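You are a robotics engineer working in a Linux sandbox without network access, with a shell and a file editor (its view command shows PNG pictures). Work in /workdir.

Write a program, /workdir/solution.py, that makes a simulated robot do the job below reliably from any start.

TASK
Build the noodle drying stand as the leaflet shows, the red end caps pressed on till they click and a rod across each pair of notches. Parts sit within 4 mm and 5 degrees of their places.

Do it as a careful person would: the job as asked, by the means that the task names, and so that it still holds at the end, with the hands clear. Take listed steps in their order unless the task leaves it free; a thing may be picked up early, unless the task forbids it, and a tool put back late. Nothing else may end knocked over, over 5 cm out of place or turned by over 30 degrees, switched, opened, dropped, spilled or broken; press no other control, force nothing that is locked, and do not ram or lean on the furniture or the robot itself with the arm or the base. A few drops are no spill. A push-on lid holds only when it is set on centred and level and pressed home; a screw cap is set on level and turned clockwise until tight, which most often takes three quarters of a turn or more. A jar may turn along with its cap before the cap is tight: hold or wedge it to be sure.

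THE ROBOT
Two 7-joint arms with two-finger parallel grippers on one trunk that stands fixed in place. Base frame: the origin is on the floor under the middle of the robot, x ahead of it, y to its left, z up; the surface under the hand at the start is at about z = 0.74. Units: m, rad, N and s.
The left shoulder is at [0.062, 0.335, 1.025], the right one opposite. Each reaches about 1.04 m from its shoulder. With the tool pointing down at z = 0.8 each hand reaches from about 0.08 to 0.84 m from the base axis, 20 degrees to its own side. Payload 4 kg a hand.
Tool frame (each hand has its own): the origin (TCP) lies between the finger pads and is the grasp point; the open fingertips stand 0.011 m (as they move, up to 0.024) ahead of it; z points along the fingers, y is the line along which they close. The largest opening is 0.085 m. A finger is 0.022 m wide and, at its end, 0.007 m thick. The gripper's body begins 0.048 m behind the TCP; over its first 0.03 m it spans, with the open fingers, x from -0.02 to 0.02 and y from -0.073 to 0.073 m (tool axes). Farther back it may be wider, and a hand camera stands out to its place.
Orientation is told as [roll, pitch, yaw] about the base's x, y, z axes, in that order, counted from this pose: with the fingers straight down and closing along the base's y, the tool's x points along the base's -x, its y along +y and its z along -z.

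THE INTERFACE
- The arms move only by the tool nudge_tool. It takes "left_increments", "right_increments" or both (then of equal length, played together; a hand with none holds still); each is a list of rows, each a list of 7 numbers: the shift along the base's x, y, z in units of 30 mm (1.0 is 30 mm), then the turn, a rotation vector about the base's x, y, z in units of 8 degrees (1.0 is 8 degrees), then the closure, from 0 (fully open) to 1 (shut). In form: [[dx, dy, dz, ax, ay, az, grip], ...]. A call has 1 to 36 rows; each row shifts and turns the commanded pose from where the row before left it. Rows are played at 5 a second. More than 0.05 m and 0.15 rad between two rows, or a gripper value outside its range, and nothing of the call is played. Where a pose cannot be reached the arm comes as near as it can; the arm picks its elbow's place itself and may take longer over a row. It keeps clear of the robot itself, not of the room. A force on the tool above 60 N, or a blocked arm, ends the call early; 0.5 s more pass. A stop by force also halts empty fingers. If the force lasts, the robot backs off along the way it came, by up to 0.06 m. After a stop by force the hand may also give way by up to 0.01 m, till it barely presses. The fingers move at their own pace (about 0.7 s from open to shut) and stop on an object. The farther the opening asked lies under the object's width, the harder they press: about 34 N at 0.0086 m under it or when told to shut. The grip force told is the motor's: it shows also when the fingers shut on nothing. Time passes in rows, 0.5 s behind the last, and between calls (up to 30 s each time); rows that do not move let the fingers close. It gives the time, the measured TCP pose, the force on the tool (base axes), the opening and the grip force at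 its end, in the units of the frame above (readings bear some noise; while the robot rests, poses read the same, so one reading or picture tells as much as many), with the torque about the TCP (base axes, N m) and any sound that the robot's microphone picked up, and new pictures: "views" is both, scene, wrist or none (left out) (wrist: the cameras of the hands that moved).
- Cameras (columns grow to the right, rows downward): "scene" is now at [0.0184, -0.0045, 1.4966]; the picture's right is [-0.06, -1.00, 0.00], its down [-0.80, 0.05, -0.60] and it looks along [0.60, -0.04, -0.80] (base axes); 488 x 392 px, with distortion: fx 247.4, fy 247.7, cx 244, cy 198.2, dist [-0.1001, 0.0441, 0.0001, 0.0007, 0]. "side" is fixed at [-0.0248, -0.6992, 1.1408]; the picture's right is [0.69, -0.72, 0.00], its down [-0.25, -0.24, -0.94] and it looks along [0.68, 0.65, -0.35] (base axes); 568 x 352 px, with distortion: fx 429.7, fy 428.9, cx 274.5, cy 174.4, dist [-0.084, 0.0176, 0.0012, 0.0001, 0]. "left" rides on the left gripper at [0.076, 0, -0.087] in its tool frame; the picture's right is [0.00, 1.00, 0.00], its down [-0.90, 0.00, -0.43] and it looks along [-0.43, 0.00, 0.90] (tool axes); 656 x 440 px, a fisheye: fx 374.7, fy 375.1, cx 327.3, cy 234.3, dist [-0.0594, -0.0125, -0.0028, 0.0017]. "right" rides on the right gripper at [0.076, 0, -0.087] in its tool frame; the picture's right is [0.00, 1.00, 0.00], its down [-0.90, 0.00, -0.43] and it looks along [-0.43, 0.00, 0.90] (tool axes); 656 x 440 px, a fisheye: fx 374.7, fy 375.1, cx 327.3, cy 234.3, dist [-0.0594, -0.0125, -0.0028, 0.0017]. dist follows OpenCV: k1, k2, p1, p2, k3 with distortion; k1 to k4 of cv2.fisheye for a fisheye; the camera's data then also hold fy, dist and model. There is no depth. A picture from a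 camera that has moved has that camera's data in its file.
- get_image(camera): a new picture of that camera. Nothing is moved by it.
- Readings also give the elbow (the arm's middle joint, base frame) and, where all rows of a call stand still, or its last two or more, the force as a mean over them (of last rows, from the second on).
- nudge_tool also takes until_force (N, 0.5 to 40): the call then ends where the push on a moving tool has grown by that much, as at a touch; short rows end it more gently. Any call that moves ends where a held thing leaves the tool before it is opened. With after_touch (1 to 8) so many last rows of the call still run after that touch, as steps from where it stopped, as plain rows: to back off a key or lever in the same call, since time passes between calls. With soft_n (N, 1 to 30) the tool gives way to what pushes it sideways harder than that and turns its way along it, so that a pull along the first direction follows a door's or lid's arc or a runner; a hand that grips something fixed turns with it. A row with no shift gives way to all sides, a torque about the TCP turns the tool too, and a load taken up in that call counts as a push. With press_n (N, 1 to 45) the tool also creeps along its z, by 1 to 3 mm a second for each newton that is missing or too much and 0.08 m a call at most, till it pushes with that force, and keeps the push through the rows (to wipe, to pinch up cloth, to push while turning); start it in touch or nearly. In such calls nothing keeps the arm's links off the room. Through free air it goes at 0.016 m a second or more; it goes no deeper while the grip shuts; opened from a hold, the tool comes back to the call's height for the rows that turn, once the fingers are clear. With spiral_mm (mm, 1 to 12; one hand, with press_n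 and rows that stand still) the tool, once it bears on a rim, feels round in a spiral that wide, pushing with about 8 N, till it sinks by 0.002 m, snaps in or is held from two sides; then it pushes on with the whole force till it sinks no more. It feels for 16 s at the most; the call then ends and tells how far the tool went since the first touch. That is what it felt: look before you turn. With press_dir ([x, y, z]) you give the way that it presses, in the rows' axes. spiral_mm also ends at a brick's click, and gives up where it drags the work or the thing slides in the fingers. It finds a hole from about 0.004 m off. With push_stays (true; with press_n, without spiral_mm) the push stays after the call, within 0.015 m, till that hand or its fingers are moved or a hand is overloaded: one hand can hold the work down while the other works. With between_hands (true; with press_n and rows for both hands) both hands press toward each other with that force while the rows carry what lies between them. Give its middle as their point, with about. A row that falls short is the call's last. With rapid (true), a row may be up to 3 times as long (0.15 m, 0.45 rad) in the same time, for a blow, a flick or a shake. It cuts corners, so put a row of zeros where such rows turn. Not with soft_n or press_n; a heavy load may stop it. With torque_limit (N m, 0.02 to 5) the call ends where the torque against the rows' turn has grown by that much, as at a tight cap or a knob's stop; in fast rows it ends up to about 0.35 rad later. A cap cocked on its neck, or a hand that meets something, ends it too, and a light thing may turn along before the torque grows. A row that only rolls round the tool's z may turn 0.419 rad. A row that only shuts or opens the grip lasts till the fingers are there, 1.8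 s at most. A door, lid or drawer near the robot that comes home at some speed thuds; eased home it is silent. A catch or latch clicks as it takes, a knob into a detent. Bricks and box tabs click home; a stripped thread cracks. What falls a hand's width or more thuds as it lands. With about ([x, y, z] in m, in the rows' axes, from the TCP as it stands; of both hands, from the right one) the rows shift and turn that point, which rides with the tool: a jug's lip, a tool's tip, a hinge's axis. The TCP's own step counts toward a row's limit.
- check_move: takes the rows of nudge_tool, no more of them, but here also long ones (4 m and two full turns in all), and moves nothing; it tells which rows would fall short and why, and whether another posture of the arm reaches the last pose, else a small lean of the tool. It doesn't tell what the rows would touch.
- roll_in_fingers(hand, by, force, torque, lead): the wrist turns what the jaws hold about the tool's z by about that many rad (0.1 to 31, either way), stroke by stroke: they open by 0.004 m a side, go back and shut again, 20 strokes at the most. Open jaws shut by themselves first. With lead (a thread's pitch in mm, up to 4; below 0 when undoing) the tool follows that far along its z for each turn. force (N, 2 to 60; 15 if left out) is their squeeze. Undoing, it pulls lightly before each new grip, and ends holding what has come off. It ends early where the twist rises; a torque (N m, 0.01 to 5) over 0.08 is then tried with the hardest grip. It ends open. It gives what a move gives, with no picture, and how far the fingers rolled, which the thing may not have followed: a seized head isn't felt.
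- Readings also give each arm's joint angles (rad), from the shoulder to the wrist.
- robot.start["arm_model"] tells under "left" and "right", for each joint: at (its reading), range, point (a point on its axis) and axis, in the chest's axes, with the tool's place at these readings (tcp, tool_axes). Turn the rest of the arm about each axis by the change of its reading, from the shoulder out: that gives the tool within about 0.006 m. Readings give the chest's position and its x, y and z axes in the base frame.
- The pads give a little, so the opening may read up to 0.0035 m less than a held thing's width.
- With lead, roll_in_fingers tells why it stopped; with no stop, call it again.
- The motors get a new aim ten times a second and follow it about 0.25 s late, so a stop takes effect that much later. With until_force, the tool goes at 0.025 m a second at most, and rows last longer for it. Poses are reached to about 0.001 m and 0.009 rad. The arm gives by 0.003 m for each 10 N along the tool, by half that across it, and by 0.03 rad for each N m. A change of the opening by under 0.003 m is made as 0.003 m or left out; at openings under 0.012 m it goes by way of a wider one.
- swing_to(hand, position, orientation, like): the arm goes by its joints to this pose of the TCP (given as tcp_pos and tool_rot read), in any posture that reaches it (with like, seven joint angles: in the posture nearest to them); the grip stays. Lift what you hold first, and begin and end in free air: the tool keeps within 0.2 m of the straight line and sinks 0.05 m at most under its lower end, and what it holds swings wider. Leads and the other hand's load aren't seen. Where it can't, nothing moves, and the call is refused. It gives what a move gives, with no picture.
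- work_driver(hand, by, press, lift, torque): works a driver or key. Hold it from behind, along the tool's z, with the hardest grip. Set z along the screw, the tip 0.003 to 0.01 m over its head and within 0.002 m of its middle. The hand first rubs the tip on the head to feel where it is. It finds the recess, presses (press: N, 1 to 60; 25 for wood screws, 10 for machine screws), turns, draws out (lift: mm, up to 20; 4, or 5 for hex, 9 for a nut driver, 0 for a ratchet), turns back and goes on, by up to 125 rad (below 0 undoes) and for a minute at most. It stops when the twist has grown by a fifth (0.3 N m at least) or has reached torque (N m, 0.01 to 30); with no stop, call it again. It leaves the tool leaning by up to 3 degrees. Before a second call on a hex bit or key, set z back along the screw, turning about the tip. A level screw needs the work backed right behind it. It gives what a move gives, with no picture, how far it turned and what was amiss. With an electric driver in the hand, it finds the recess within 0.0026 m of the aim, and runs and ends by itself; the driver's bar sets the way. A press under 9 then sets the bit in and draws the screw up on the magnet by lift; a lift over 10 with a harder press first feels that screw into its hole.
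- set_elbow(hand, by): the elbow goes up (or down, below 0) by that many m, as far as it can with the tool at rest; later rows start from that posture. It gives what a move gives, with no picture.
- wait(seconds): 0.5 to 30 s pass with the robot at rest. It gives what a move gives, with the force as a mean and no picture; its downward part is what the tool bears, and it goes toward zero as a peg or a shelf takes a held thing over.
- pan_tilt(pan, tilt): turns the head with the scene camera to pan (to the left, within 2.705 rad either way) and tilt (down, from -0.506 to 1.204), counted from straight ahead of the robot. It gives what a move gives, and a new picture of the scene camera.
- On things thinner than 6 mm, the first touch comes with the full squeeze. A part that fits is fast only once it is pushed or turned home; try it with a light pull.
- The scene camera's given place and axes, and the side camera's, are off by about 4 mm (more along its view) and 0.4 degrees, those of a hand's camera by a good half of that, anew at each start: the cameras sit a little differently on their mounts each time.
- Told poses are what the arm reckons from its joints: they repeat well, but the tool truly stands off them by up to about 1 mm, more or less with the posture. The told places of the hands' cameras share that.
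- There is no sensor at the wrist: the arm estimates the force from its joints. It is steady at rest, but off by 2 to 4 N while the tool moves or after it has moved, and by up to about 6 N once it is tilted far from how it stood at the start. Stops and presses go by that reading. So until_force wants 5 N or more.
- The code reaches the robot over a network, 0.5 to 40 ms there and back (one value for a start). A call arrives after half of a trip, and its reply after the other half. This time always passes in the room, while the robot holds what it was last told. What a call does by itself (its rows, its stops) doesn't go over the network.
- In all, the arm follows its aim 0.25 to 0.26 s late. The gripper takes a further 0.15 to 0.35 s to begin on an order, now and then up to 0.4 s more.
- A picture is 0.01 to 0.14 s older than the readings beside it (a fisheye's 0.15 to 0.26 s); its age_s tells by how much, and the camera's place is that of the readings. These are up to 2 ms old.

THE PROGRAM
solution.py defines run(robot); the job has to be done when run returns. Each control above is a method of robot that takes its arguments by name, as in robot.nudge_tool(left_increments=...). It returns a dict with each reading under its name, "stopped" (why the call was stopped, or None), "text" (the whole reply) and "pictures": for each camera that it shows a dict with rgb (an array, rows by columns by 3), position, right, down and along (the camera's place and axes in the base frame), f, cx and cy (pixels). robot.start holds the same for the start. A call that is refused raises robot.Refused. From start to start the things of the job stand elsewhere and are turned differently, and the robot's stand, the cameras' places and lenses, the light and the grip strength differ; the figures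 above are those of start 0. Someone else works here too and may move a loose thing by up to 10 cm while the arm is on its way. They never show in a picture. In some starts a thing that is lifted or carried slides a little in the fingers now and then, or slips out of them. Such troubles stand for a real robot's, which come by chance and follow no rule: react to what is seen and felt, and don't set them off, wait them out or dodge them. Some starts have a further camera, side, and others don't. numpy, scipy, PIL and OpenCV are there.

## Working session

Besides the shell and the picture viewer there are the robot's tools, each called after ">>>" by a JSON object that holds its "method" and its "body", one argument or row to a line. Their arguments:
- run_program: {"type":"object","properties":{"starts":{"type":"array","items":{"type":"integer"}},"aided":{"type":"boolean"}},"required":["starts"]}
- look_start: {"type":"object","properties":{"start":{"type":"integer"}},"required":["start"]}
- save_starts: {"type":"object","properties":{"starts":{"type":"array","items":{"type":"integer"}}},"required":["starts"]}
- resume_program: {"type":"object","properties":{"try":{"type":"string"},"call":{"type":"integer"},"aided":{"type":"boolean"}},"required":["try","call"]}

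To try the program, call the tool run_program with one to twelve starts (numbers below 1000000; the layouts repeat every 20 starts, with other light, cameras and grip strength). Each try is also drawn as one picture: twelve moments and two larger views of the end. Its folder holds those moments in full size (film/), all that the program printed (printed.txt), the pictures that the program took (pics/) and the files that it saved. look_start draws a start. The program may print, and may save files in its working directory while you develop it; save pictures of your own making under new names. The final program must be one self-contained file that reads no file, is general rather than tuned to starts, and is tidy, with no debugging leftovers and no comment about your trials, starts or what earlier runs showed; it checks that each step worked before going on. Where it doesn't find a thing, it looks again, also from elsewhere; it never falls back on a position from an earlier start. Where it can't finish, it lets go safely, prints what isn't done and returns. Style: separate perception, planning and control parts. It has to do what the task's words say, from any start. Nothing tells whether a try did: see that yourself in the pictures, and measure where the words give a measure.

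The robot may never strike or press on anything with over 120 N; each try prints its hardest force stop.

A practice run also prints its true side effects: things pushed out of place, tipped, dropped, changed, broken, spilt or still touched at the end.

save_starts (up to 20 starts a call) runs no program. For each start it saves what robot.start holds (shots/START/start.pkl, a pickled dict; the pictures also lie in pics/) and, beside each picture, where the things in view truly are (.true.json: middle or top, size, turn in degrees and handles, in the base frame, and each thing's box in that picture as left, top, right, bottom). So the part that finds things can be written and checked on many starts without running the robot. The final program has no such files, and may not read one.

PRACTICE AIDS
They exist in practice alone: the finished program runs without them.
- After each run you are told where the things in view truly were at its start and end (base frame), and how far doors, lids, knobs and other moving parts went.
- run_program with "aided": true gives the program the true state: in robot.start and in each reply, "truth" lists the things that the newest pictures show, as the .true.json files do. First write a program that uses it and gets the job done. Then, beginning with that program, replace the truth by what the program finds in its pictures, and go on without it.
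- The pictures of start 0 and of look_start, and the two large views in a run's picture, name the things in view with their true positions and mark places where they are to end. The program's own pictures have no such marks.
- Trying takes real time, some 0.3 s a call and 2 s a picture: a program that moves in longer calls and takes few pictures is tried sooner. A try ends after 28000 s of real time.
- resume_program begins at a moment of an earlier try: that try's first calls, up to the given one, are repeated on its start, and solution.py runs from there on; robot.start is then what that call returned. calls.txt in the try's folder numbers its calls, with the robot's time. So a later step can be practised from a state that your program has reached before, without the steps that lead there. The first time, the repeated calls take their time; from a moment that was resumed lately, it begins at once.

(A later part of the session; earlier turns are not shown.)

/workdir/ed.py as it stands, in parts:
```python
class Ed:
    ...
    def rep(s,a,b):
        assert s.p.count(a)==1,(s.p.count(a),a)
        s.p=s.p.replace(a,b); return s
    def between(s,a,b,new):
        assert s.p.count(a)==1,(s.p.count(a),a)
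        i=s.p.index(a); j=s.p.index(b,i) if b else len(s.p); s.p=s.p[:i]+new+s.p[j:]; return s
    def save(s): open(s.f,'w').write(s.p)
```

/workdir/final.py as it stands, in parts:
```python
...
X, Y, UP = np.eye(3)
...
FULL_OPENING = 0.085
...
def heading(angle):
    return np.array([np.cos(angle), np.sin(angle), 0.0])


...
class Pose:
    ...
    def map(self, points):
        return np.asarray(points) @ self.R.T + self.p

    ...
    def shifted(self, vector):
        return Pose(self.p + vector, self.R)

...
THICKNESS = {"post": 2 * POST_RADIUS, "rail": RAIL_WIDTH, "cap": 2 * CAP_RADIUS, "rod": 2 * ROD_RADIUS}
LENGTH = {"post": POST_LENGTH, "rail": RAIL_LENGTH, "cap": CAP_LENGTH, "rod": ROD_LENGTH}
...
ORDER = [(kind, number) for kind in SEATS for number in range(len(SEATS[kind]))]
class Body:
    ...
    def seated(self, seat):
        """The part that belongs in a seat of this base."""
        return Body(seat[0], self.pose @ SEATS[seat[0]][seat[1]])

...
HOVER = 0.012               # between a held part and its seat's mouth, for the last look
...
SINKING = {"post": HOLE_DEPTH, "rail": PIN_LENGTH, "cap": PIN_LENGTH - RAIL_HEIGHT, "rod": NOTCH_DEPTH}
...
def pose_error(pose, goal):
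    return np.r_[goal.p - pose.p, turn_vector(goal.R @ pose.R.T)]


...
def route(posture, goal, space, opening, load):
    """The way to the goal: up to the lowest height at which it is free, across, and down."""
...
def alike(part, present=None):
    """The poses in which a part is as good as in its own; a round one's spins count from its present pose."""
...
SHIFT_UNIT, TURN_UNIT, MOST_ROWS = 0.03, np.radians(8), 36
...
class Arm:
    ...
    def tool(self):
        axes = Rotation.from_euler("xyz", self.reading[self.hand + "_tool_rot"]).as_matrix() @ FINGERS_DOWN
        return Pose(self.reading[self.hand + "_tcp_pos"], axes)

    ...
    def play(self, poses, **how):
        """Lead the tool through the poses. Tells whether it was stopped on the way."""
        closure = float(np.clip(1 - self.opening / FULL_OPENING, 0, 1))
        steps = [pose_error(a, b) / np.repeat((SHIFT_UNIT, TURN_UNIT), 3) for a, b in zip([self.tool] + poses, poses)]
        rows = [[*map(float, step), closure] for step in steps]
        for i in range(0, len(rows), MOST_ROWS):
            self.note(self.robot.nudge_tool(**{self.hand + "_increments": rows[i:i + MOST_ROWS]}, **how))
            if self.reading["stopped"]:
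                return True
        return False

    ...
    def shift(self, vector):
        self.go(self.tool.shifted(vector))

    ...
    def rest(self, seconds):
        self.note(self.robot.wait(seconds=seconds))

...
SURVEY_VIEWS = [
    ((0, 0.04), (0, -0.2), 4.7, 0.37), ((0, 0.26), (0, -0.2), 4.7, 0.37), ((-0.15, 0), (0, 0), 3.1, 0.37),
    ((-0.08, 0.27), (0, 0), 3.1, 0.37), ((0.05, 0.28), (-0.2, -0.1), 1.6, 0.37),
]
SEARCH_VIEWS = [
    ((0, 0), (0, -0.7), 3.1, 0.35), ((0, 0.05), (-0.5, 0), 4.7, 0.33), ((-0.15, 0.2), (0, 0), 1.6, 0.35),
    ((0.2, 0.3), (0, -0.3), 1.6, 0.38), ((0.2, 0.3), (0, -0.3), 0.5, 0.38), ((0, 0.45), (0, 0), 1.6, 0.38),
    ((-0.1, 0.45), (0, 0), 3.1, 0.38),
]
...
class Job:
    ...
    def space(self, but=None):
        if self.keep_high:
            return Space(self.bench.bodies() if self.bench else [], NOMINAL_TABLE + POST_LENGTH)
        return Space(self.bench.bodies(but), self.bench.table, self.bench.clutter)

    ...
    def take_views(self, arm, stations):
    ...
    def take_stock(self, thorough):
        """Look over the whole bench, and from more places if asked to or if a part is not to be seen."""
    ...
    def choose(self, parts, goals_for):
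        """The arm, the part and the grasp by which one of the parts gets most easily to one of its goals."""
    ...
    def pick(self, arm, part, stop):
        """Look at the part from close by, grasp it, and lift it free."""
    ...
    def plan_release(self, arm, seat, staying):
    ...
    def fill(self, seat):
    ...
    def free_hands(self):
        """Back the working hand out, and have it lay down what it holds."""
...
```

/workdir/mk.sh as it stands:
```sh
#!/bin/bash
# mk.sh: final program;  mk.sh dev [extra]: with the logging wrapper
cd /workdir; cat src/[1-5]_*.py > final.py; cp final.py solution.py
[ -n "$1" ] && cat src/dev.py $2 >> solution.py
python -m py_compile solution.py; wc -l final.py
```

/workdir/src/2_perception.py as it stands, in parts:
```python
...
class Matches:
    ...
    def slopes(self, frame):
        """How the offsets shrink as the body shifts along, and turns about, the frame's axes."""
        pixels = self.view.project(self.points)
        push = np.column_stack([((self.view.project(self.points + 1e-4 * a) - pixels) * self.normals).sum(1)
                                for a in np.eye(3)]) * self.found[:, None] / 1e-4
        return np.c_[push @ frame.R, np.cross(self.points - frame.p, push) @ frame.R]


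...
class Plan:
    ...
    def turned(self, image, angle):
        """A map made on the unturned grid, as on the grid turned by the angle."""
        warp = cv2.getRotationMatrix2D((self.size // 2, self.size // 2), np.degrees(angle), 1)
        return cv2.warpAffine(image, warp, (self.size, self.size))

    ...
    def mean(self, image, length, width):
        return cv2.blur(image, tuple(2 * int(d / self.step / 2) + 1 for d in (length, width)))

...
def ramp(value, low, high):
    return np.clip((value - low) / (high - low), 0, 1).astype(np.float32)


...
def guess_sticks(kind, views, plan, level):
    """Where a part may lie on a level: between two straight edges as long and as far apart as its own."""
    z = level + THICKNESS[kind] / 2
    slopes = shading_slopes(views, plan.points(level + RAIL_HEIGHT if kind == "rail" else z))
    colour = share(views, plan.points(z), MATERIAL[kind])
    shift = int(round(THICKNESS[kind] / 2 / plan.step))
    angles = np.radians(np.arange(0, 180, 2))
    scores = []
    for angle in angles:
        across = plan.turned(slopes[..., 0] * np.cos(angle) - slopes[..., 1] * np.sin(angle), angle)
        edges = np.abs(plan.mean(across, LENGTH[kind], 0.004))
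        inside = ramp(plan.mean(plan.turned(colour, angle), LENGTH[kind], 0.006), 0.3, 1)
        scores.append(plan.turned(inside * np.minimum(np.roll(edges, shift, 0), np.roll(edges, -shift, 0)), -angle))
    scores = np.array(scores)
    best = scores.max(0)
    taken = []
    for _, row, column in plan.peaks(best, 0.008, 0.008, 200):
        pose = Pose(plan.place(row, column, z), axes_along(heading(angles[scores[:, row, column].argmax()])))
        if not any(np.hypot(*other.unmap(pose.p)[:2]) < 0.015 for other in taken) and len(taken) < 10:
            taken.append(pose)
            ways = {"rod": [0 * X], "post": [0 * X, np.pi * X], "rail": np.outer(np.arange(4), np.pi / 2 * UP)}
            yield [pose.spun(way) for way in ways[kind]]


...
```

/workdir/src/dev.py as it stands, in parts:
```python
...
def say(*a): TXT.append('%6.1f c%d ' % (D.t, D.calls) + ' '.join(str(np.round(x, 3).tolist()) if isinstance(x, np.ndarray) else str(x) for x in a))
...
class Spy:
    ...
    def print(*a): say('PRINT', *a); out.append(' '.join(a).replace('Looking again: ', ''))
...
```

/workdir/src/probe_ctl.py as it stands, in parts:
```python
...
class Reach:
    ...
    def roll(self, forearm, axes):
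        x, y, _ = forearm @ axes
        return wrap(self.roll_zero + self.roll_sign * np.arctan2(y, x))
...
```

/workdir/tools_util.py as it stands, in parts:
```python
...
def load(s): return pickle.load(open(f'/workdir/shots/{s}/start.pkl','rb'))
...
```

```bash
cd /workdir && cat src/5_job.py
```

```text
# =============================================================================
# The job: fill the seats in the leaflet's order, and look anew after any mishap
# =============================================================================

MOST_MISHAPS, MOST_TRIES = 24, 8        # in all, and over one seat
PRESSES, DRAG_FORCE = (15, 28, 45), 7
SEATING_OFFSETS = (0, 0, 0.0025, -0.0025, 0.005, -0.005)

# Views for the left hand, mirrored for the right: (target from the base's middle, lean, yaw, distance).
BASE_VIEWS = [
    ((0, 0), (0, 0), 1.6, 0.40), ((0, 0), (0, -0.5), 1.6, 0.34), ((0, 0), (-0.5, -0.1), 2.4, 0.32),
    ((0, 0), (0, -0.1), 3.1, 0.30), ((0, 0), (0.3, -0.2), 3.6, 0.34),
]
SURVEY_VIEWS = [
    ((0, 0.04), (0, -0.2), 4.7, 0.37), ((0, 0.26), (0, -0.2), 4.7, 0.37), ((-0.15, 0), (0, 0), 3.1, 0.37),
    ((-0.08, 0.27), (0, 0), 3.1, 0.37), ((0.05, 0.28), (-0.2, -0.1), 1.6, 0.37),
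]
SEARCH_VIEWS = [
    ((0, 0), (0, -0.7), 3.1, 0.35), ((0, 0.05), (-0.5, 0), 4.7, 0.33), ((-0.15, 0.2), (0, 0), 1.6, 0.35),
    ((0.2, 0.3), (0, -0.3), 1.6, 0.38), ((0.2, 0.3), (0, -0.3), 0.5, 0.38), ((0, 0.45), (0, 0), 1.6, 0.38),
    ((-0.1, 0.45), (0, 0), 3.1, 0.38),
]


class Impasse(Exception):
    """The job cannot be taken any further."""


class Job:
    def __init__(self, robot):
        self.robot = robot
        self.arms = [Arm(robot, hand) for hand in ("left", "right")]
        self.bench = None
        self.active = None          # the arm that is away from its home
        self.way_back = []          # shifts that lead the active hand out from among the things
        self.origin = None          # where the held part came from
        self.keep_high = True       # while it is not known what stands where
        self.clicked = set()
        self.shunned = []           # grasps that were tried and came to nothing

    # ---- getting about ----

    def space(self, but=None):
        if self.keep_high:
            return Space(self.bench.bodies() if self.bench else [], NOMINAL_TABLE + POST_LENGTH)
        return Space(self.bench.bodies(but), self.bench.table, self.bench.clutter)

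    def travel(self, arm, goal):
        if self.active not in (None, arm):
            self.park(self.active)
        self.active = arm
        way = route(arm.posture, goal, self.space(), arm.opening, arm.load)
        if way is None:
            raise Mishap("no free way was found")
        arm.move(way)

    def park(self, arm):
        self.travel(arm, arm.home)
        if arm.twisted and not arm.load:
            arm.unwind()
        self.active = None

    def back_out(self, arm):
        while self.way_back:
            arm.shift(self.way_back.pop(0))

    def let_go(self, arm, way_out):
        opening, arm.load = THICKNESS[arm.load.kind] + FINGER_PLAY, None
        self.way_back = [way_out]
        arm.grip(opening)
        self.back_out(arm)

    # ---- looking ----

    def take_views(self, arm, stations):
        views, base = [], self.bench.stand.pose
        for (x, y), (roll, pitch), yaw, distance in stations:
            stops = viewpoints(base.p + (x, arm.side * y, 0), (arm.side * roll, pitch), arm.side * yaw, distance)
            _, stop = easiest(arm.posture, stops, self.space(), FULL_OPENING, 8)
            if stop:
                self.travel(arm, stop.tool)
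                arm.grip(FULL_OPENING)
                views.append(arm.look())
        return views

    def find_bench(self):
        """Find the base roughly, and the leaflet, with the head's camera."""
        for arm in self.arms:
            self.park(arm)
        for pan, tilt in ((0, 0.95), (0.4, 0.95), (-0.4, 0.95), (0, 0.65)):
            view = View(self.robot.pan_tilt(pan=pan, tilt=tilt)["pictures"]["scene"])
            fit = fit_body(Body("base", find_base(view)), [view], (), LYING_FLAT + [0, 0, 0.01, 0, 0, 0])
            if fit.sides > 0.6:
                self.bench = Bench(Pose([*fit.pose.p[:2], NOMINAL_TABLE + BASE_SIZE[2] / 2], fit.pose.R))
                view.materials = materials(view.rgb, table_colour([view], fit.pose))
                self.bench.leaflet = find_leaflet([view], fit.pose)
                return
        raise Impasse("the base was not found")

    def learn_camera(self, arm):
        """Find how the hand's camera sits and sees colours, from views of the base. Gives the survey's views."""
        close = self.take_views(arm, BASE_VIEWS)
        wide = self.take_views(arm, SURVEY_VIEWS)
        for view in close:
            rough = fit_body(Body("base", find_base(view)), [view], (), LYING_FLAT, reaches=(12, 8, 6, 4, 2))
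            result = calibrate(close + wide, rough.pose) if rough.sides > 0.7 else None
            if result:
                arm.mount, base = result
                arm.table_colour = table_colour(close + wide, base)
                self.bench.stand, self.bench.table = Body("base", base), base.p[2] - BASE_SIZE[2] / 2
                return [arm.develop(view) for view in wide]
        raise Mishap(f"the {arm.hand} hand's camera did not make out the base")

    def take_stock(self, thorough):
        """Look over the whole bench, and from more places if asked to or if a part is not to be seen."""
        self.keep_high = True
        if self.bench is None:
            self.find_bench()
        views = []
        arms = sorted(self.arms, key=lambda arm: arm is not self.active)
        for arm in arms:
            views += self.learn_camera(arm) if arm.table_colour is None else self.take_views(arm, SURVEY_VIEWS)
        self.bench.survey(views)
        for arm in reversed(arms):
            if thorough or any(self.bench.lacking(kind) for kind in SEATS):
                more = self.take_views(arm, SEARCH_VIEWS)
                self.bench.survey(views + more)
                views += more
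        self.clicked &= set(self.bench.stand.filled)
        self.keep_high = False

    def look_again_for_stand(self, arm):
        """The stand is not where it was: find it from higher up."""
        arm.shift(0.1 * UP)
        views = [arm.look()]
        for idle in self.arms if not self.bench.refit_stand(views, search=True) else ():
            if idle is not arm:
                if not self.bench.refit_stand(self.take_views(idle, SURVEY_VIEWS), search=True):
                    raise Mishap("the stand was lost from sight")

    # ---- fetching ----

    def choose(self, parts, goals_for):
        """The arm, the part and the grasp by which one of the parts gets most easily to one of its goals."""
        pairs = list(itertools.product(self.arms, parts))
        pairs.sort(key=lambda pair: np.linalg.norm(pair[1].pose.p - pair[0].home.p))
        choice = None
        for bound in (1.5, 4.0, 25.0):
            for arm, part in pairs:
                change = 0.7 * (arm is not self.active) + 6 * max(-arm.side * part.pose.p[1] - 0.05, 0)
                cost, stop = plan_fetch(arm.posture, part, goals_for(part), self.space(part),
                                        self.bench.floor_under(part), self.shunned, bound - change)
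                if stop:
                    bound, choice = cost + change - 0.3, (arm, part, stop)
            if choice:
                break
        return choice

    def pick(self, arm, part, stop):
        """Look at the part from close by, grasp it, and lift it free."""
        kind, others = part.kind, solids_of(self.bench.bodies(part))
        self.shunned.append(stop.tool)
        arm.grip(THICKNESS[kind] + FINGER_PLAY)
        self.travel(arm, stop.entry)
        near = STANDOFF * unit(stop.way_out)
        self.way_back = [stop.way_out - near]
        if np.linalg.norm(self.way_back[0]) > 0.001:
            arm.go(stop.tool.shifted(near))
        fit = fit_body(part, [arm.look()], others)
        if not fit.good or misfit(fit.body, part)[0] > 0.008:
            self.shunned.pop()
            raise Mishap(f"a {kind} is not where it was")
        grasp = fit.pose @ part.pose.inverse() @ stop.tool
        arm.go(grasp.shifted(0.6 * near))
        self.way_back = [stop.way_out]
        if arm.feel(grasp) > 0.003:
            raise Mishap(f"the fingers met something on their way to a {kind}")
        arm.grip(0.0)
        if not -0.0045 < arm.width - THICKNESS[kind] < 0.003:
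            arm.grip(THICKNESS[kind] + FINGER_PLAY)
            raise Mishap(f"the fingers did not close on a {kind}")
        self.bench.loose.remove(part)
        arm.load, self.origin = in_hand(fit.body, arm.tool), fit.body
        if arm.feel(arm.tool.shifted(first_lift(part)), LIFT_FORCE) > 0.006:
            self.let_go(arm, stop.way_out)
            raise Mishap(f"a {kind} does not come free")
        self.way_back = [stop.way_out * (0.3 if stop.way_out[2] > 0.99 * STANDOFF and is_upright(part) else 1)]
        self.back_out(arm)
        self.shunned.pop()

    def set_down(self, arm, goals):
        """Lay the held part down at one of the goals."""
        _, stop = easiest(arm.posture, releases(goals, arm.load), self.space(), THICKNESS[arm.load.kind] + FINGER_PLAY)
        if stop is None:
            raise Mishap(f"no place was found to lay a {arm.load.kind} down")
        self.travel(arm, stop.tool.shifted(0.035 * UP))
        self.way_back = [0.035 * UP]
        arm.feel(stop.tool.shifted(-0.001 * UP))
        self.let_go(arm, stop.way_out)

    def resting_places(self, part):
        return resting_places(part, self.space(part), self.bench.area)

    def plan_touch(self, stops, space, opening):
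        """The arm and the stop with which one of the stops is reached most easily."""
        plans = [(*easiest(arm.posture, stops, space, opening), arm) for arm in self.arms]
        _, stop, arm = min(plans, key=lambda plan: plan[0] + 2 * (plan[2] is not self.active))
        return arm, stop

    def drag(self, part):
        """Slide a part under the fingertips to where there is room to grasp it. Tells whether it was tried."""
        space, opening = self.space(part), STRADDLE[part.kind]
        shift = way_to_room(part, space, self.bench.area)
        if shift is None:
            return False
        stops = [stop for stop in straddles(part) if space.crowding(stop.tool, [shift / 2, shift], opening) < np.inf]
        arm, stop = self.plan_touch(stops, space, opening)
        if stop is None:
            return False
        arm.grip(opening)
        self.travel(arm, stop.entry)
        arm.go(stop.tool.shifted(0.2 * stop.way_out))
        self.way_back = [stop.way_out]
        arm.feel(stop.tool.shifted(-0.1 * stop.way_out))
        arm.press(DRAG_FORCE, shift)
        self.back_out(arm)
        return True

    # ---- placing ----

    def plan_release(self, arm, seat, staying):
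        present = arm.tool @ arm.load.pose if staying else None
        goals = [(0, pose) for pose in alike(self.bench.stand.seated(seat), present)]
        stops = releases(goals, arm.load, arm.tool if staying else None)
        _, stop = easiest(arm.posture, stops, self.space(), THICKNESS[seat[0]] + FINGER_PLAY)
        if stop is None:
            raise Mishap(f"the {seat[0]} cannot be brought to its seat as it is held")
        return stop

    def line_up(self, arm, seat, stop):
        """Hold the part just over its seat, as both are seen. Gives the stop for seating it."""
        height = (SINKING[seat[0]] + HOVER) * UP
        for _ in range(5):
            hover = stop.tool.shifted(height)
            if (pose_gaps(arm.tool, hover) < (0.02, 0.2)).all():
                arm.go(hover)
            else:
                self.travel(arm, hover)
            view = arm.look()
            held = fit_load(arm.load, view)
            if held.sides > 0.6:
                arm.load = held.body.at(view.tool.inverse() @ held.pose)
            seen = self.bench.refit_stand([view], held.body.solids())
            if not seen:
                self.look_again_for_stand(arm)
            stop = self.plan_release(arm, seat, seen)
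            if seen and (pose_gaps(hover, stop.tool.shifted(height)) < (0.005, 0.04)).all():
                return stop
        raise Mishap(f"the {seat[0]} could not be lined up with its seat")

    def lower(self, arm, stop, offset):
        """Lower the part till it touches, and tell whether it has sunk into its seat."""
        kind = arm.load.kind
        tip = arm.load.pose.map(-LENGTH[kind] / 2 * UP * (kind in ("post", "cap")))
        target = stop.tool.map(tip) + offset * unit(np.cross(stop.tool.R[:, 1], UP))
        over = stop.tool.shifted(target - stop.tool.map(tip) + (SINKING[kind] + 0.006) * UP)
        arm.go(over)
        self.way_back = [(SINKING[kind] + HOVER) * UP]
        aside = (target - arm.tool.map(tip)) * (1, 1, 0)
        start = arm.tool.shifted(aside)
        end = start.shifted((target[2] - start.map(tip)[2] - 0.002) * UP)
        arm.play([start] + sweep(start, end, stride=FEELING_STRIDE), until_force=TOUCH_FORCE)
        return arm.tool.map(tip)[2] - target[2] < min(0.5 * SINKING[kind], 0.005)

    def place(self, arm, seat):
        kind = seat[0]
        stop = self.plan_release(arm, seat, False)
        arm.clicked = False
        for offset in SEATING_OFFSETS:
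            stop = self.line_up(arm, seat, stop)
            if self.lower(arm, stop, offset * (kind != "rod")):
                break
            self.way_back = []
            arm.go(stop.tool.shifted((SINKING[kind] + HOVER) * UP))
        else:
            raise Mishap(f"a {kind} does not go into its seat")
        self.bench.stand = self.bench.stand.including(seat)
        self.let_go(arm, stop.way_out)
        if arm.clicked and kind == "cap":
            self.clicked.add(seat)
        view = arm.look()
        self.bench.refit_stand([view])
        if not self.bench.check_seat(seat, [view]):
            raise Mishap(f"a {kind} is not seen to sit right")

    def press_home(self, seat):
        """Press a cap with the shut fingertips till it clicks."""
        top = self.bench.stand.seated(seat).pose.p + (CAP_LENGTH / 2 + 0.006) * UP
        leans = [np.zeros(3)] + [0.25 * heading(spin) for spin in SPINS[::3]]
        axes = [tool_axes(lean, spin) for lean in leans for spin in SPINS[::2]]
        stops = [Stop(Pose(top - fingertip(0) * R[:, 2], R), way_out=0.015 * UP) for R in axes]
        arm, stop = self.plan_touch(stops, self.space(), 0.0)
        if stop is None:
            raise Impasse("a cap cannot be reached for pressing")
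        arm.grip(0.0)
        self.travel(arm, stop.entry)
        arm.go(stop.tool)
        arm.clicked, self.way_back = False, [0.03 * UP]
        arm.feel(stop.tool.shifted(-0.008 * UP))
        for force in PRESSES:
            if not arm.clicked:
                arm.press(force)
        self.back_out(arm)
        if not arm.clicked:
            raise Mishap("a cap did not click")
        self.clicked.add(seat)

    # ---- the whole ----

    def open_seats(self):
        filled = self.bench.stand.filled if self.bench else ()
        return [seat for seat in ORDER if seat not in filled or seat[0] == "cap" and seat not in self.clicked]

    def fill(self, seat):
        if seat in self.bench.stand.filled:
            return self.press_home(seat)
        kind = seat[0]
        if self.active and self.active.twisted:
            self.park(self.active)
        goals = [(0, pose) for pose in alike(self.bench.stand.seated(seat))]
        parts = [part for part in self.bench.loose if part.kind == kind]
        for group in (list(filter(self.bench.is_in_the_way, parts)), parts):
            choice = self.choose(group, lambda part: goals)
            if choice:
                self.pick(*choice)
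                return self.place(choice[0], seat)
            choice = self.choose(group, self.resting_places)
            if choice:
                arm, part, stop = choice
                places = self.resting_places(part)
                self.pick(arm, part, stop)
                self.set_down(arm, places)
                raise Mishap(f"a {kind} had to be laid down anew")
            if any(self.drag(part) for part in group):
                raise Mishap(f"a {kind} had to be drawn clear")
        raise Mishap(f"no {kind} was found that can be grasped")

    def free_hands(self):
        """Back the working hand out, and have it lay down what it holds."""
        arm = self.active
        if arm:
            if arm.opening == 0 and not arm.load:
                arm.rest(1.5)
            self.back_out(arm)
            if arm.load:
                self.keep_high = False
                self.set_down(arm, [(0, self.origin.pose)] + self.resting_places(self.origin))

    def build(self):
        """Work till a look over the whole stand shows every seat filled."""
        setbacks = []
        for _ in range(MOST_MISHAPS):
            try:
                self.free_hands()
                self.take_stock(thorough=setbacks.count(self.open_seats()) % 3 == 2)
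                if not self.open_seats():
                    return
                while self.open_seats():
                    self.fill(self.open_seats()[0])
            except Mishap as mishap:
                print(f"Looking again: {mishap}.")
                setbacks.append(self.open_seats())
                if setbacks.count(setbacks[-1]) > MOST_TRIES:
                    break
        raise Impasse("too many things went wrong")

    def withdraw(self):
        """Leave with empty hands, well clear of the stand."""
        for _ in range(3):
            try:
                self.free_hands()
                self.keep_high = True
                if self.active:
                    self.park(self.active)
                return
            except Mishap as mishap:
                print(f"On withdrawing: {mishap}.")


def run(robot):
    job = Job(robot)
    try:
        job.build()
    except Impasse as impasse:
        print(f"Giving up: {impasse}.")
    job.withdraw()
    undone = ", ".join(f"{kind} {number + 1}" for kind, number in job.open_seats())
    print(f"Not done: {undone}." if undone else "The stand is built.")
```

```bash
cd /workdir && ./mk.sh && cat pt.py v4.py v5.py v8.py show.py ed.py
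```

```text
1914 final.py
import sys,time,importlib.util
import glob
exec(''.join(open(f).read() for f in sorted(glob.glob('src/[1-5]_*.py'))))
from show import pics,montage
def mkview(l):
    tool=Pose(*l['pose'])
    if l['cam'] not in SIDE: return View(l['pic'])
    return View(l['pic'],tool,l['w'])
def draw(v,bodies,others=(),sc=1,mask=True):
    im=np.clip(v.rgb,0,255).astype(np.uint8)[...,::-1].copy()
    if mask: im[v.unblocked<0.5]+=np.uint8([40,0,0])
    im=cv2.resize(im,None,fx=sc,fy=sc,interpolation=cv2.INTER_CUBIC)
    for b in bodies:
        m=Matches(v,b,[s for o in bodies if o is not b for s in o.solids()]+list(others),2.0)
        for p,ok in zip(v.project(m.points),m.found&(np.abs(m.offsets)<1.3)):
            cv2.circle(im,tuple(np.round(((p+0.5)*sc-0.5)*16).astype(int)),12,(0,255,0) if ok else (255,0,255),-1,cv2.LINE_AA,4)
    return im

def setup(r):
    L=pics(r); out={}
    for h in SIDE:
        V=[mkview(l) for l in L if l['cam']==h]
        b=fit_body(Body('base',find_base(V[0])),V[:1],(),LYING_FLAT,reaches=(12,8,6,4,2)).pose
        x,f=calibrate(V,b)
        for v in V: v.remount(x)
        c=table_colour(V,f)
        for v in V: v.materials=materials(v.rgb,c)
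        out[h]=(V,f,c,x)
    return L,out

KIND={'noodle rod':'rod','notched rail':'rail','post':'post','red end cap':'cap','wooden base':'base'}
def tbody(t):
    k=KIND[t['name']]; y=np.radians(t['yaw'])
    if k=='base': R=turn((y+np.pi/2)*UP)
    elif k=='rail': R=axes_along(heading(y))
    elif t['tilt']>45: R=axes_along(heading(y+np.pi/2))
    else: R=np.eye(3)
    return Body(k,Pose(t['centre'],R))
def truths(L):
    T={}
    for l in L:
        for t in l['truth'] or []:
            if t['name'] in KIND: T[(t['name'],tuple(np.round(t['centre'],2)))]=t
    return [tbody(t) for t in T.values()]
mm=lambda v:np.round(np.asarray(v)*1e3,1).tolist()

def unpk(x): return x and Body(x[0],Pose(x[1],x[2]),x[3])
def logview(l):
    v=mkview(l).remount(l['mount'])
    if l['colour'] is not None: v.materials=materials(v.rgb,l['colour'])
    return v
def crop(v,bodies,centre,half=70,sc=4,others=()):
    im=draw(v,bodies,others,sc=sc,mask=False); c=v.project(np.asarray(centre)); 
    return cv2.getRectSubPix(im,(2*half*sc,2*half*sc),tuple(float(x) for x in c*sc))
exec(open('pt.py').read())
for r in sys.argv[1:]:
  L=pics(r); prev=''
  for i,l in enumerate(L):
    if l['tag'].startswith('hover') and prev.startswith('pick'):
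        v=logview(l); b=unpk(l['load']); s=''
        for lee in (AS_GRASPED,SLID):
            f=fit_body(b.at(v.tool@b.pose),[v],(),lee,v.tool.R,(8,6,4,2)); p=v.tool.inverse()@f.pose
            s+=' | %.2f %.2f %s %.1f'%(f.sides,f.ends,mm(p.p-b.pose.p),np.degrees(turn_vector(p.R@b.pose.R.T)[1]))
        t=time.time(); f=fit_load(b,v); p=v.tool.inverse()@f.pose
        print(i,l['tag'],s,'=> %.2f'%f.support,mm(p.p-b.pose.p),'%.1fs'%(time.time()-t))
    prev=l['tag']
exec(open('pt.py').read())
import re
def resurvey(r,n=0,show=True):
    L=pics(r); line=[l for l in open(r+'/full.txt') if 'SURVEY' in l][n]; idx=eval(re.search(r'\[[\d, ]+\]',line).group())
    for i in idx:
        src=next(l for l in L if l['cam']==L[i]['cam'] and l['colour'] is not None); L[i]['mount'],L[i]['colour']=src['mount'],src['colour']
    V=[logview(L[i]) for i in idx]; last=L[min(idx[-1]+(n==0),len(L)-1)]; s=unpk(last['bodies'][0]); B=Bench(s.pose); B.stand=s; B.table=last['table']
    t=time.time(); B.survey(V); T=truths([L[i] for i in idx])
    print(r,n,'%.1fs'%(time.time()-t),'filled',len(B.stand.filled),'lack',[B.lacking(k) for k in SEATS],' '.join('%s:%.1f%s'%(p.kind[:2],min([np.linalg.norm(t.pose.p-p.pose.p) for t in T if t.kind==p.kind]+[9])*1e3,'' if p.kind!='rail' or p.pose.R[2,0]>0.9 else 'FLIP') for p in B.loose))
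    return B,V,L
if __name__=='__main__':
    for a in sys.argv[1:]:
        r,n=(a+':0').split(':')[:2]; resurvey(r,int(n))
exec(open('v5.py').read().split("if __name__")[0])
import resource
print('before',resource.getrusage(0).ru_maxrss//1024)
B,V,L=resurvey('runs/015_start109',0)
print('MB',resource.getrusage(0).ru_maxrss//1024, 'logs', sum(l['pic']['rgb'].nbytes for l in L)//2**20)
import sys,pickle,cv2,numpy as np
def pics(run):
    L=[l for l in pickle.load(open(run+'/log.pkl','rb')) if l.get('t','pic')=='pic']
    for l in L:
        if l['pic']['rgb'].ndim<3: l['pic']['rgb']=cv2.imdecode(l['pic']['rgb'],1)
    return L
def montage(ims,cols=3,out='tmp/a.png'):
    ims=list(ims)
    while len(ims)%cols: ims.append(0*ims[0])
    cv2.imwrite(out,np.vstack([np.hstack(ims[i:i+cols]) for i in range(0,len(ims),cols)]))
if __name__=='__main__':
    L=pics(sys.argv[1])
    if len(sys.argv)==2:
        print(' | '.join(f"{i} {l['tag']}" for i,l in enumerate(L))); sys.exit()
    ims=[]
    for i in map(int,sys.argv[2:]):
        im=cv2.resize(L[i]['pic']['rgb'][...,::-1],(656,440)); cv2.putText(im,f"{i} {L[i]['tag']}",(5,18),0,0.6,(0,255,255),1); ims.append(im)
    montage(ims)
class Ed:
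    def __init__(s,f): s.f=f; s.p=open(f).read()
    def rep(s,a,b):
        assert s.p.count(a)==1,(s.p.count(a),a)
        s.p=s.p.replace(a,b); return s
    def between(s,a,b,new):
        assert s.p.count(a)==1,(s.p.count(a),a)
        i=s.p.index(a); j=s.p.index(b,i) if b else len(s.p); s.p=s.p[:i]+new+s.p[j:]; return s
    def save(s): open(s.f,'w').write(s.p)
```

>>> {"method": "run_program", "body": {
  "starts": [201]
}}

```text
start 201: the program ran to its end; ended at 1632 s after 578 calls; force stops 0; side effects: none; picture: runs/016_start201/film.png
truly, at the start (base frame, m): wooden base middle [0.582, -0.039, 0.755], turned -94.0 degrees; post middle [0.658, -0.337, 0.831], turned -90.0 degrees; post middle [0.603, -0.337, 0.831], turned -90.0 degrees; post middle [0.548, -0.337, 0.831], turned -90.0 degrees; post middle [0.493, -0.337, 0.831], turned -90.0 degrees; notched rail middle [0.457, -0.049, 0.75], turned -89.0 degrees; notched rail middle [0.39, -0.083, 0.75], turned -90.0 degrees; noodle rod middle [0.526, 0.132, 0.758], turned -90.0 degrees; noodle rod middle [0.533, 0.17, 0.758], turned -90.0 degrees; noodle rod middle [0.533, 0.206, 0.758], turned -90.0 degrees; noodle rod middle [0.533, 0.24, 0.758], turned -90.0 degrees; noodle rod middle [0.515, 0.277, 0.758], turned -89.0 degrees; noodle rod middle [0.593, 0.34, 0.746], turned -93.0 degrees; red end cap middle [0.744, -0.334, 0.751], turned -53.0 degrees; red end cap middle [0.616, -0.221, 0.751], turned -91.0 degrees; red end cap middle [0.55, -0.22, 0.751], turned -88.0 degrees
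truly, at the end (base frame, m): wooden base middle [0.582, -0.039, 0.755], turned -94.0 degrees; post middle [0.633, -0.166, 0.836], turned -94.0 degrees; post middle [0.532, 0.087, 0.836], turned -94.0 degrees; post middle [0.522, -0.202, 0.771], turned 60.0 degrees; post middle [0.651, 0.078, 0.836], turned -93.0 degrees; notched rail middle [0.457, -0.049, 0.75], turned -89.0 degrees; notched rail middle [0.39, -0.083, 0.75], turned -90.0 degrees; noodle rod middle [0.526, 0.132, 0.758], turned -90.0 degrees; noodle rod middle [0.533, 0.17, 0.758], turned -90.0 degrees; noodle rod middle [0.533, 0.206, 0.758], turned -90.0 degrees; noodle rod middle [0.533, 0.24, 0.758], turned -90.0 degrees; noodle rod middle [0.515, 0.277, 0.758], turned -89.0 degrees; noodle rod middle [0.593, 0.34, 0.746], turned -93.0 degrees; red end cap middle [0.744, -0.334, 0.751], turned -53.0 degrees; red end cap middle [0.616, -0.221, 0.751], turned -91.0 degrees; red end cap middle [0.55, -0.22, 0.751], turned -88.0 degrees
Looking again: a post slipped out of the fingers.
Looking again: no post was found that can be grasped.
Looking again: no post was found that can be grasped.
Looking again: no post was found that can be grasped.
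Looking again: no post was found that can be grasped.
Looking again: no post was found that can be grasped.
Looking again: no post was found that can be grasped.
Looking again: no post was found that can be grasped.
Looking again: no post was found that can be grasped.
Looking again: no post was found that can be grasped.
Giving up: too many things went wrong.
Not done: post 4, rail 1, rail 2, cap 1, cap 2, cap 3, cap 4, rod 1, rod 2, rod 3, rod 4, rod 5, rod 6.
```

View /workdir/runs/016_start201/film.png

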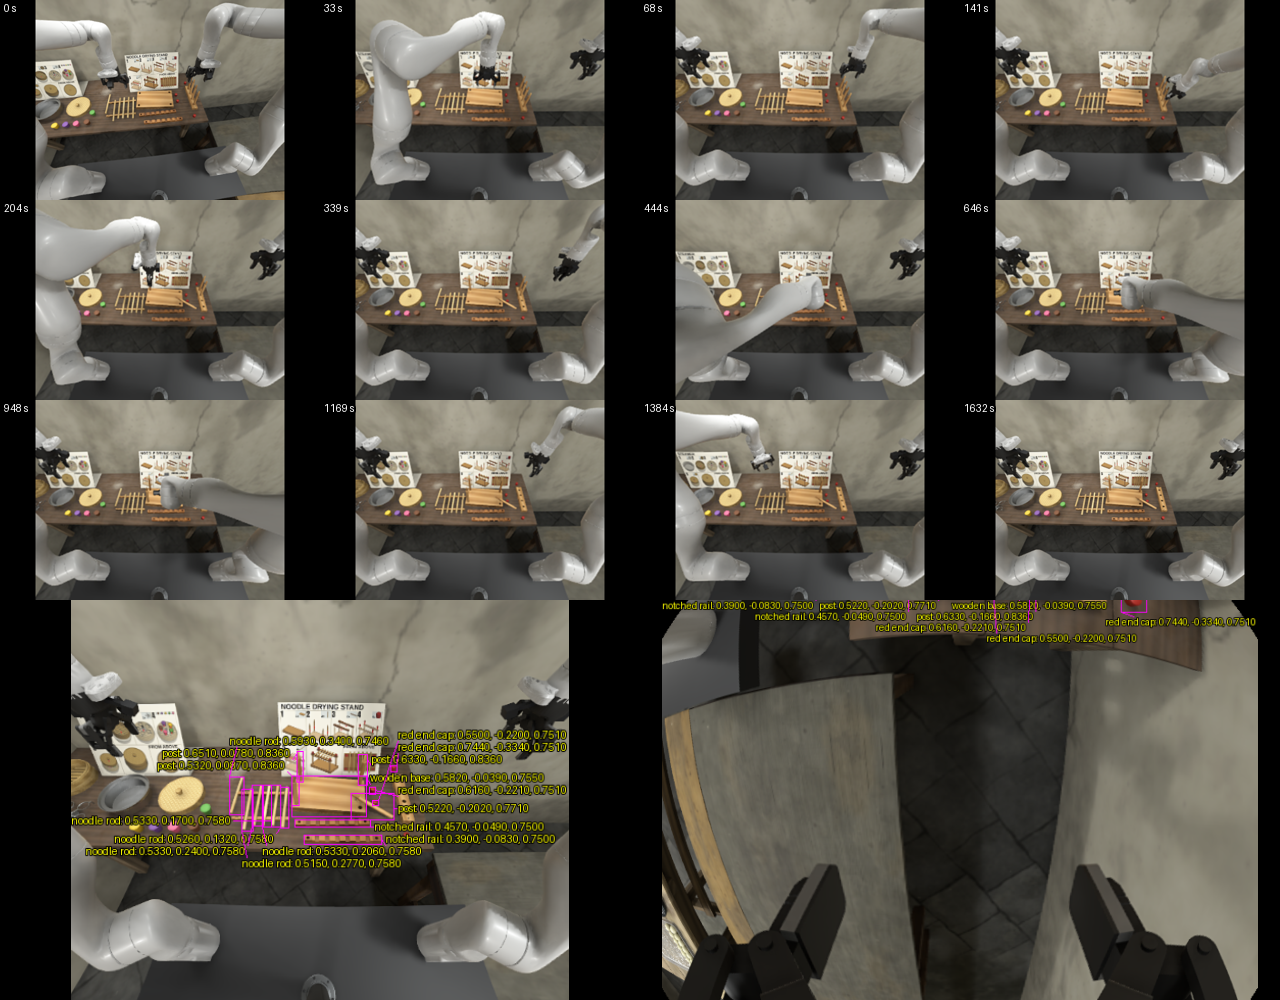

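```bash
cd /workdir && ls runs/016_start201 runs/016_start201/film; ls runs/016_start201/pics | wc -l; ls runs/016_start201/pics | head -20; head -c 1500 runs/016_start201/calls.txt
```

```text
runs/016_start201:
calls.txt
film
film.png
pics
printed.txt
solution.py

runs/016_start201/film:
00_0s.png
01_33s.png
02_68s.png
03_141s.png
04_204s.png
05_339s.png
06_444s.png
07_646s.png
08_948s.png
09_1169s.png
10_1384s.png
11_1632s.png
518
000_left.json
000_left.png
000_right.json
000_right.png
000_scene.json
000_scene.png
000_side.json
000_side.png
004_scene.json
004_scene.png
006_left.json
006_left.png
010_left.json
010_left.png
012_left.json
012_left.png
015_left.json
015_left.png
017_left.json
017_left.png
1 3.7 s nudge_tool
2 7.4 s nudge_tool
3 8.5 s pan_tilt
4 12.4 s nudge_tool
5 12.4 s get_image
6 14.5 s nudge_tool
7 15.4 s nudge_tool
8 15.4 s get_image
9 19.3 s nudge_tool
10 19.4 s get_image
11 22.3 s nudge_tool
12 22.3 s get_image
13 24.4 s nudge_tool
14 24.5 s get_image
15 27.4 s nudge_tool
16 27.4 s get_image
17 29.4 s nudge_tool
18 29.4 s get_image
19 33.1 s nudge_tool
20 33.1 s get_image
21 35.5 s nudge_tool
22 35.5 s get_image
23 39.2 s nudge_tool
24 39.2 s get_image
25 42.0 s nudge_tool
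26 45.7 s nudge_tool
27 45.7 s get_image
28 48.0 s nudge_tool
29 48.0 s get_image
30 51.4 s nudge_tool
31 51.4 s get_image
32 54.3 s nudge_tool
33 54.3 s get_image
34 56.7 s nudge_tool
35 56.7 s get_image
36 59.8 s nudge_tool
37 59.8 s get_image
38 61.9 s nudge_tool
39 61.9 s get_image
40 65.7 s nudge_tool
41 65.7 s get_image
42 68.0 s nudge_tool
43 68.0 s get_image
44 71.8 s nudge_tool
45 71.8 s get_image
46 91.4 s nudge_tool
47 91.4 s get_image
48 96.2 s nudge_tool
49 96.2 s get_image
50 102.8 s nudge_tool
51 103.7 s nudge_tool
52 103.7 s get_image
53 106.0 s nudge_tool
54 106.0 s get_image
55 108.8 s nudge_tool
56 108.8 s get_image
57 112.0 s nudge_tool
58 112.0 s get_image
59 115.4 s nudge_tool
60 115.4 s get_image
61 133.3 s nudge_tool
62 135.9 s nudge_tool
63 135.9 s get_image
64 136.8 s nudge_tool
65 139.4 s nudge_tool
66 140.7 s nudge_tool
67 143.6 s nudge_tool
68 144.5 s nudge_tool
69 148.2 s nudge_tool
70 148.2 s get_image
71 149.2 s nudge_tool
72 151.2 s nudge_tool
73 152.1
```

```bash
cd /workdir && python - <<'E'
import cv2; print(cv2.__version__); print(cv2.createLineSegmentDetector())
from ed import Ed
Ed('src/2_perception.py').between("    scores = []\n    for angle in angles:\n        across","    taken = []","""    best, which = np.zeros((2, plan.size, plan.size), np.float32)
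    for angle in angles:
        across = plan.turned(slopes[..., 0] * np.cos(angle) - slopes[..., 1] * np.sin(angle), angle)
        edges = np.abs(plan.mean(across, LENGTH[kind], 0.004))
        inside = ramp(plan.mean(plan.turned(colour, angle), LENGTH[kind], 0.006), 0.3, 1)
        score = plan.turned(inside * np.minimum(np.roll(edges, shift, 0), np.roll(edges, -shift, 0)), -angle)
        which[score > best] = angle
        best = np.maximum(best, score)
""").rep("heading(angles[scores[:, row, column].argmax()])","heading(which[row, column])").save()
E
cat > src/x_drop.py <<'E'

# ---- practice only: drop parts on the way and photograph where they land ----
def drop_on_the_way(job, arm, seat, rng):
    stop = job.plan_release(arm, seat, False)
    way = route(arm.posture, stop.tool.shifted((SINKING[seat[0]] + HOVER) * UP), job.space(), arm.opening, arm.load)
    k = int(rng.uniform(0, 1) * len(way)); kind = arm.load.kind
    poses = [arm.tool] + way + way[-1:] * 3
    rows = [[*map(float, pose_error(a, b) / np.repeat((SHIFT_UNIT, TURN_UNIT), 3)), 1.0 if i < k - 3 else 1 - (THICKNESS[kind] + 0.008) / FULL_OPENING] for i, (a, b) in enumerate(zip(poses, poses[1:]))][:k + 3]
    arm.load = None; arm.opening = THICKNESS[kind] + 0.008
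    for i in range(0, len(rows), 36): arm.reading = arm.robot.nudge_tool(**{arm.hand + '_increments': rows[i:i + 36]})
    say('DROP', kind, k, len(way), arm.tool.p); arm.rest(1.5); arm.shift(0.06 * UP)
def _run(robot):
    job = Job(robot); job.take_stock(False)
    rng = np.random.default_rng(int(abs(robot.start['left_tcp_pos'][2]) * 1e4))
    stage = STAGES[int(rng.integers(len(STAGES)))]; say('STAGE', stage); n = 0
    def photo():
        job.keep_high = True; V = []
        for arm in sorted(job.arms, key=lambda arm: arm is not job.active): V += job.take_views(arm, SURVEY_VIEWS + SEARCH_VIEWS)
        job.keep_high = False; say('PHOTO', [v.idx for v in V])
    for i, seat in enumerate(ORDER):
        try:
            if i < stage: job.fill(seat); continue
            if seat[0] == 'rod' and stage < 6 and seat[1] > 2: continue
            goals = [(0, pose) for pose in alike(job.bench.stand.seated(seat))]
            choice = job.choose([p for p in job.bench.loose if p.kind == seat[0]], lambda part: goals)
            if not choice: continue
            job.pick(*choice); drop_on_the_way(job, choice[0], seat, rng); n += 1
            if n % 4 == 0: photo()
        except Mishap as m:
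            print(str(m))
            try: job.free_hands()
            except Mishap: pass
    if n % 4: photo()
STAGES = [0, 0, 2, 4, 6, 6]
E
./mk.sh dev src/x_drop.py; python v8.py
```

```text
4.12.0
< cv2.LineSegmentDetector 0x7f1b2ca58b30>
1914 final.py
before 84
runs/015_start109 0 16.0s filled 0 lack [0, 0, 0, 0] ra:1.8 ra:2.1 po:1.1 po:1.1 po:1.3 po:1.2 ca:1.9 ca:1.8 ca:1.7 ca:50.8 ro:0.9 ro:1.8 ro:1.2 ro:1.8 ro:1.5 ro:1.1
MB 373 logs 66
```

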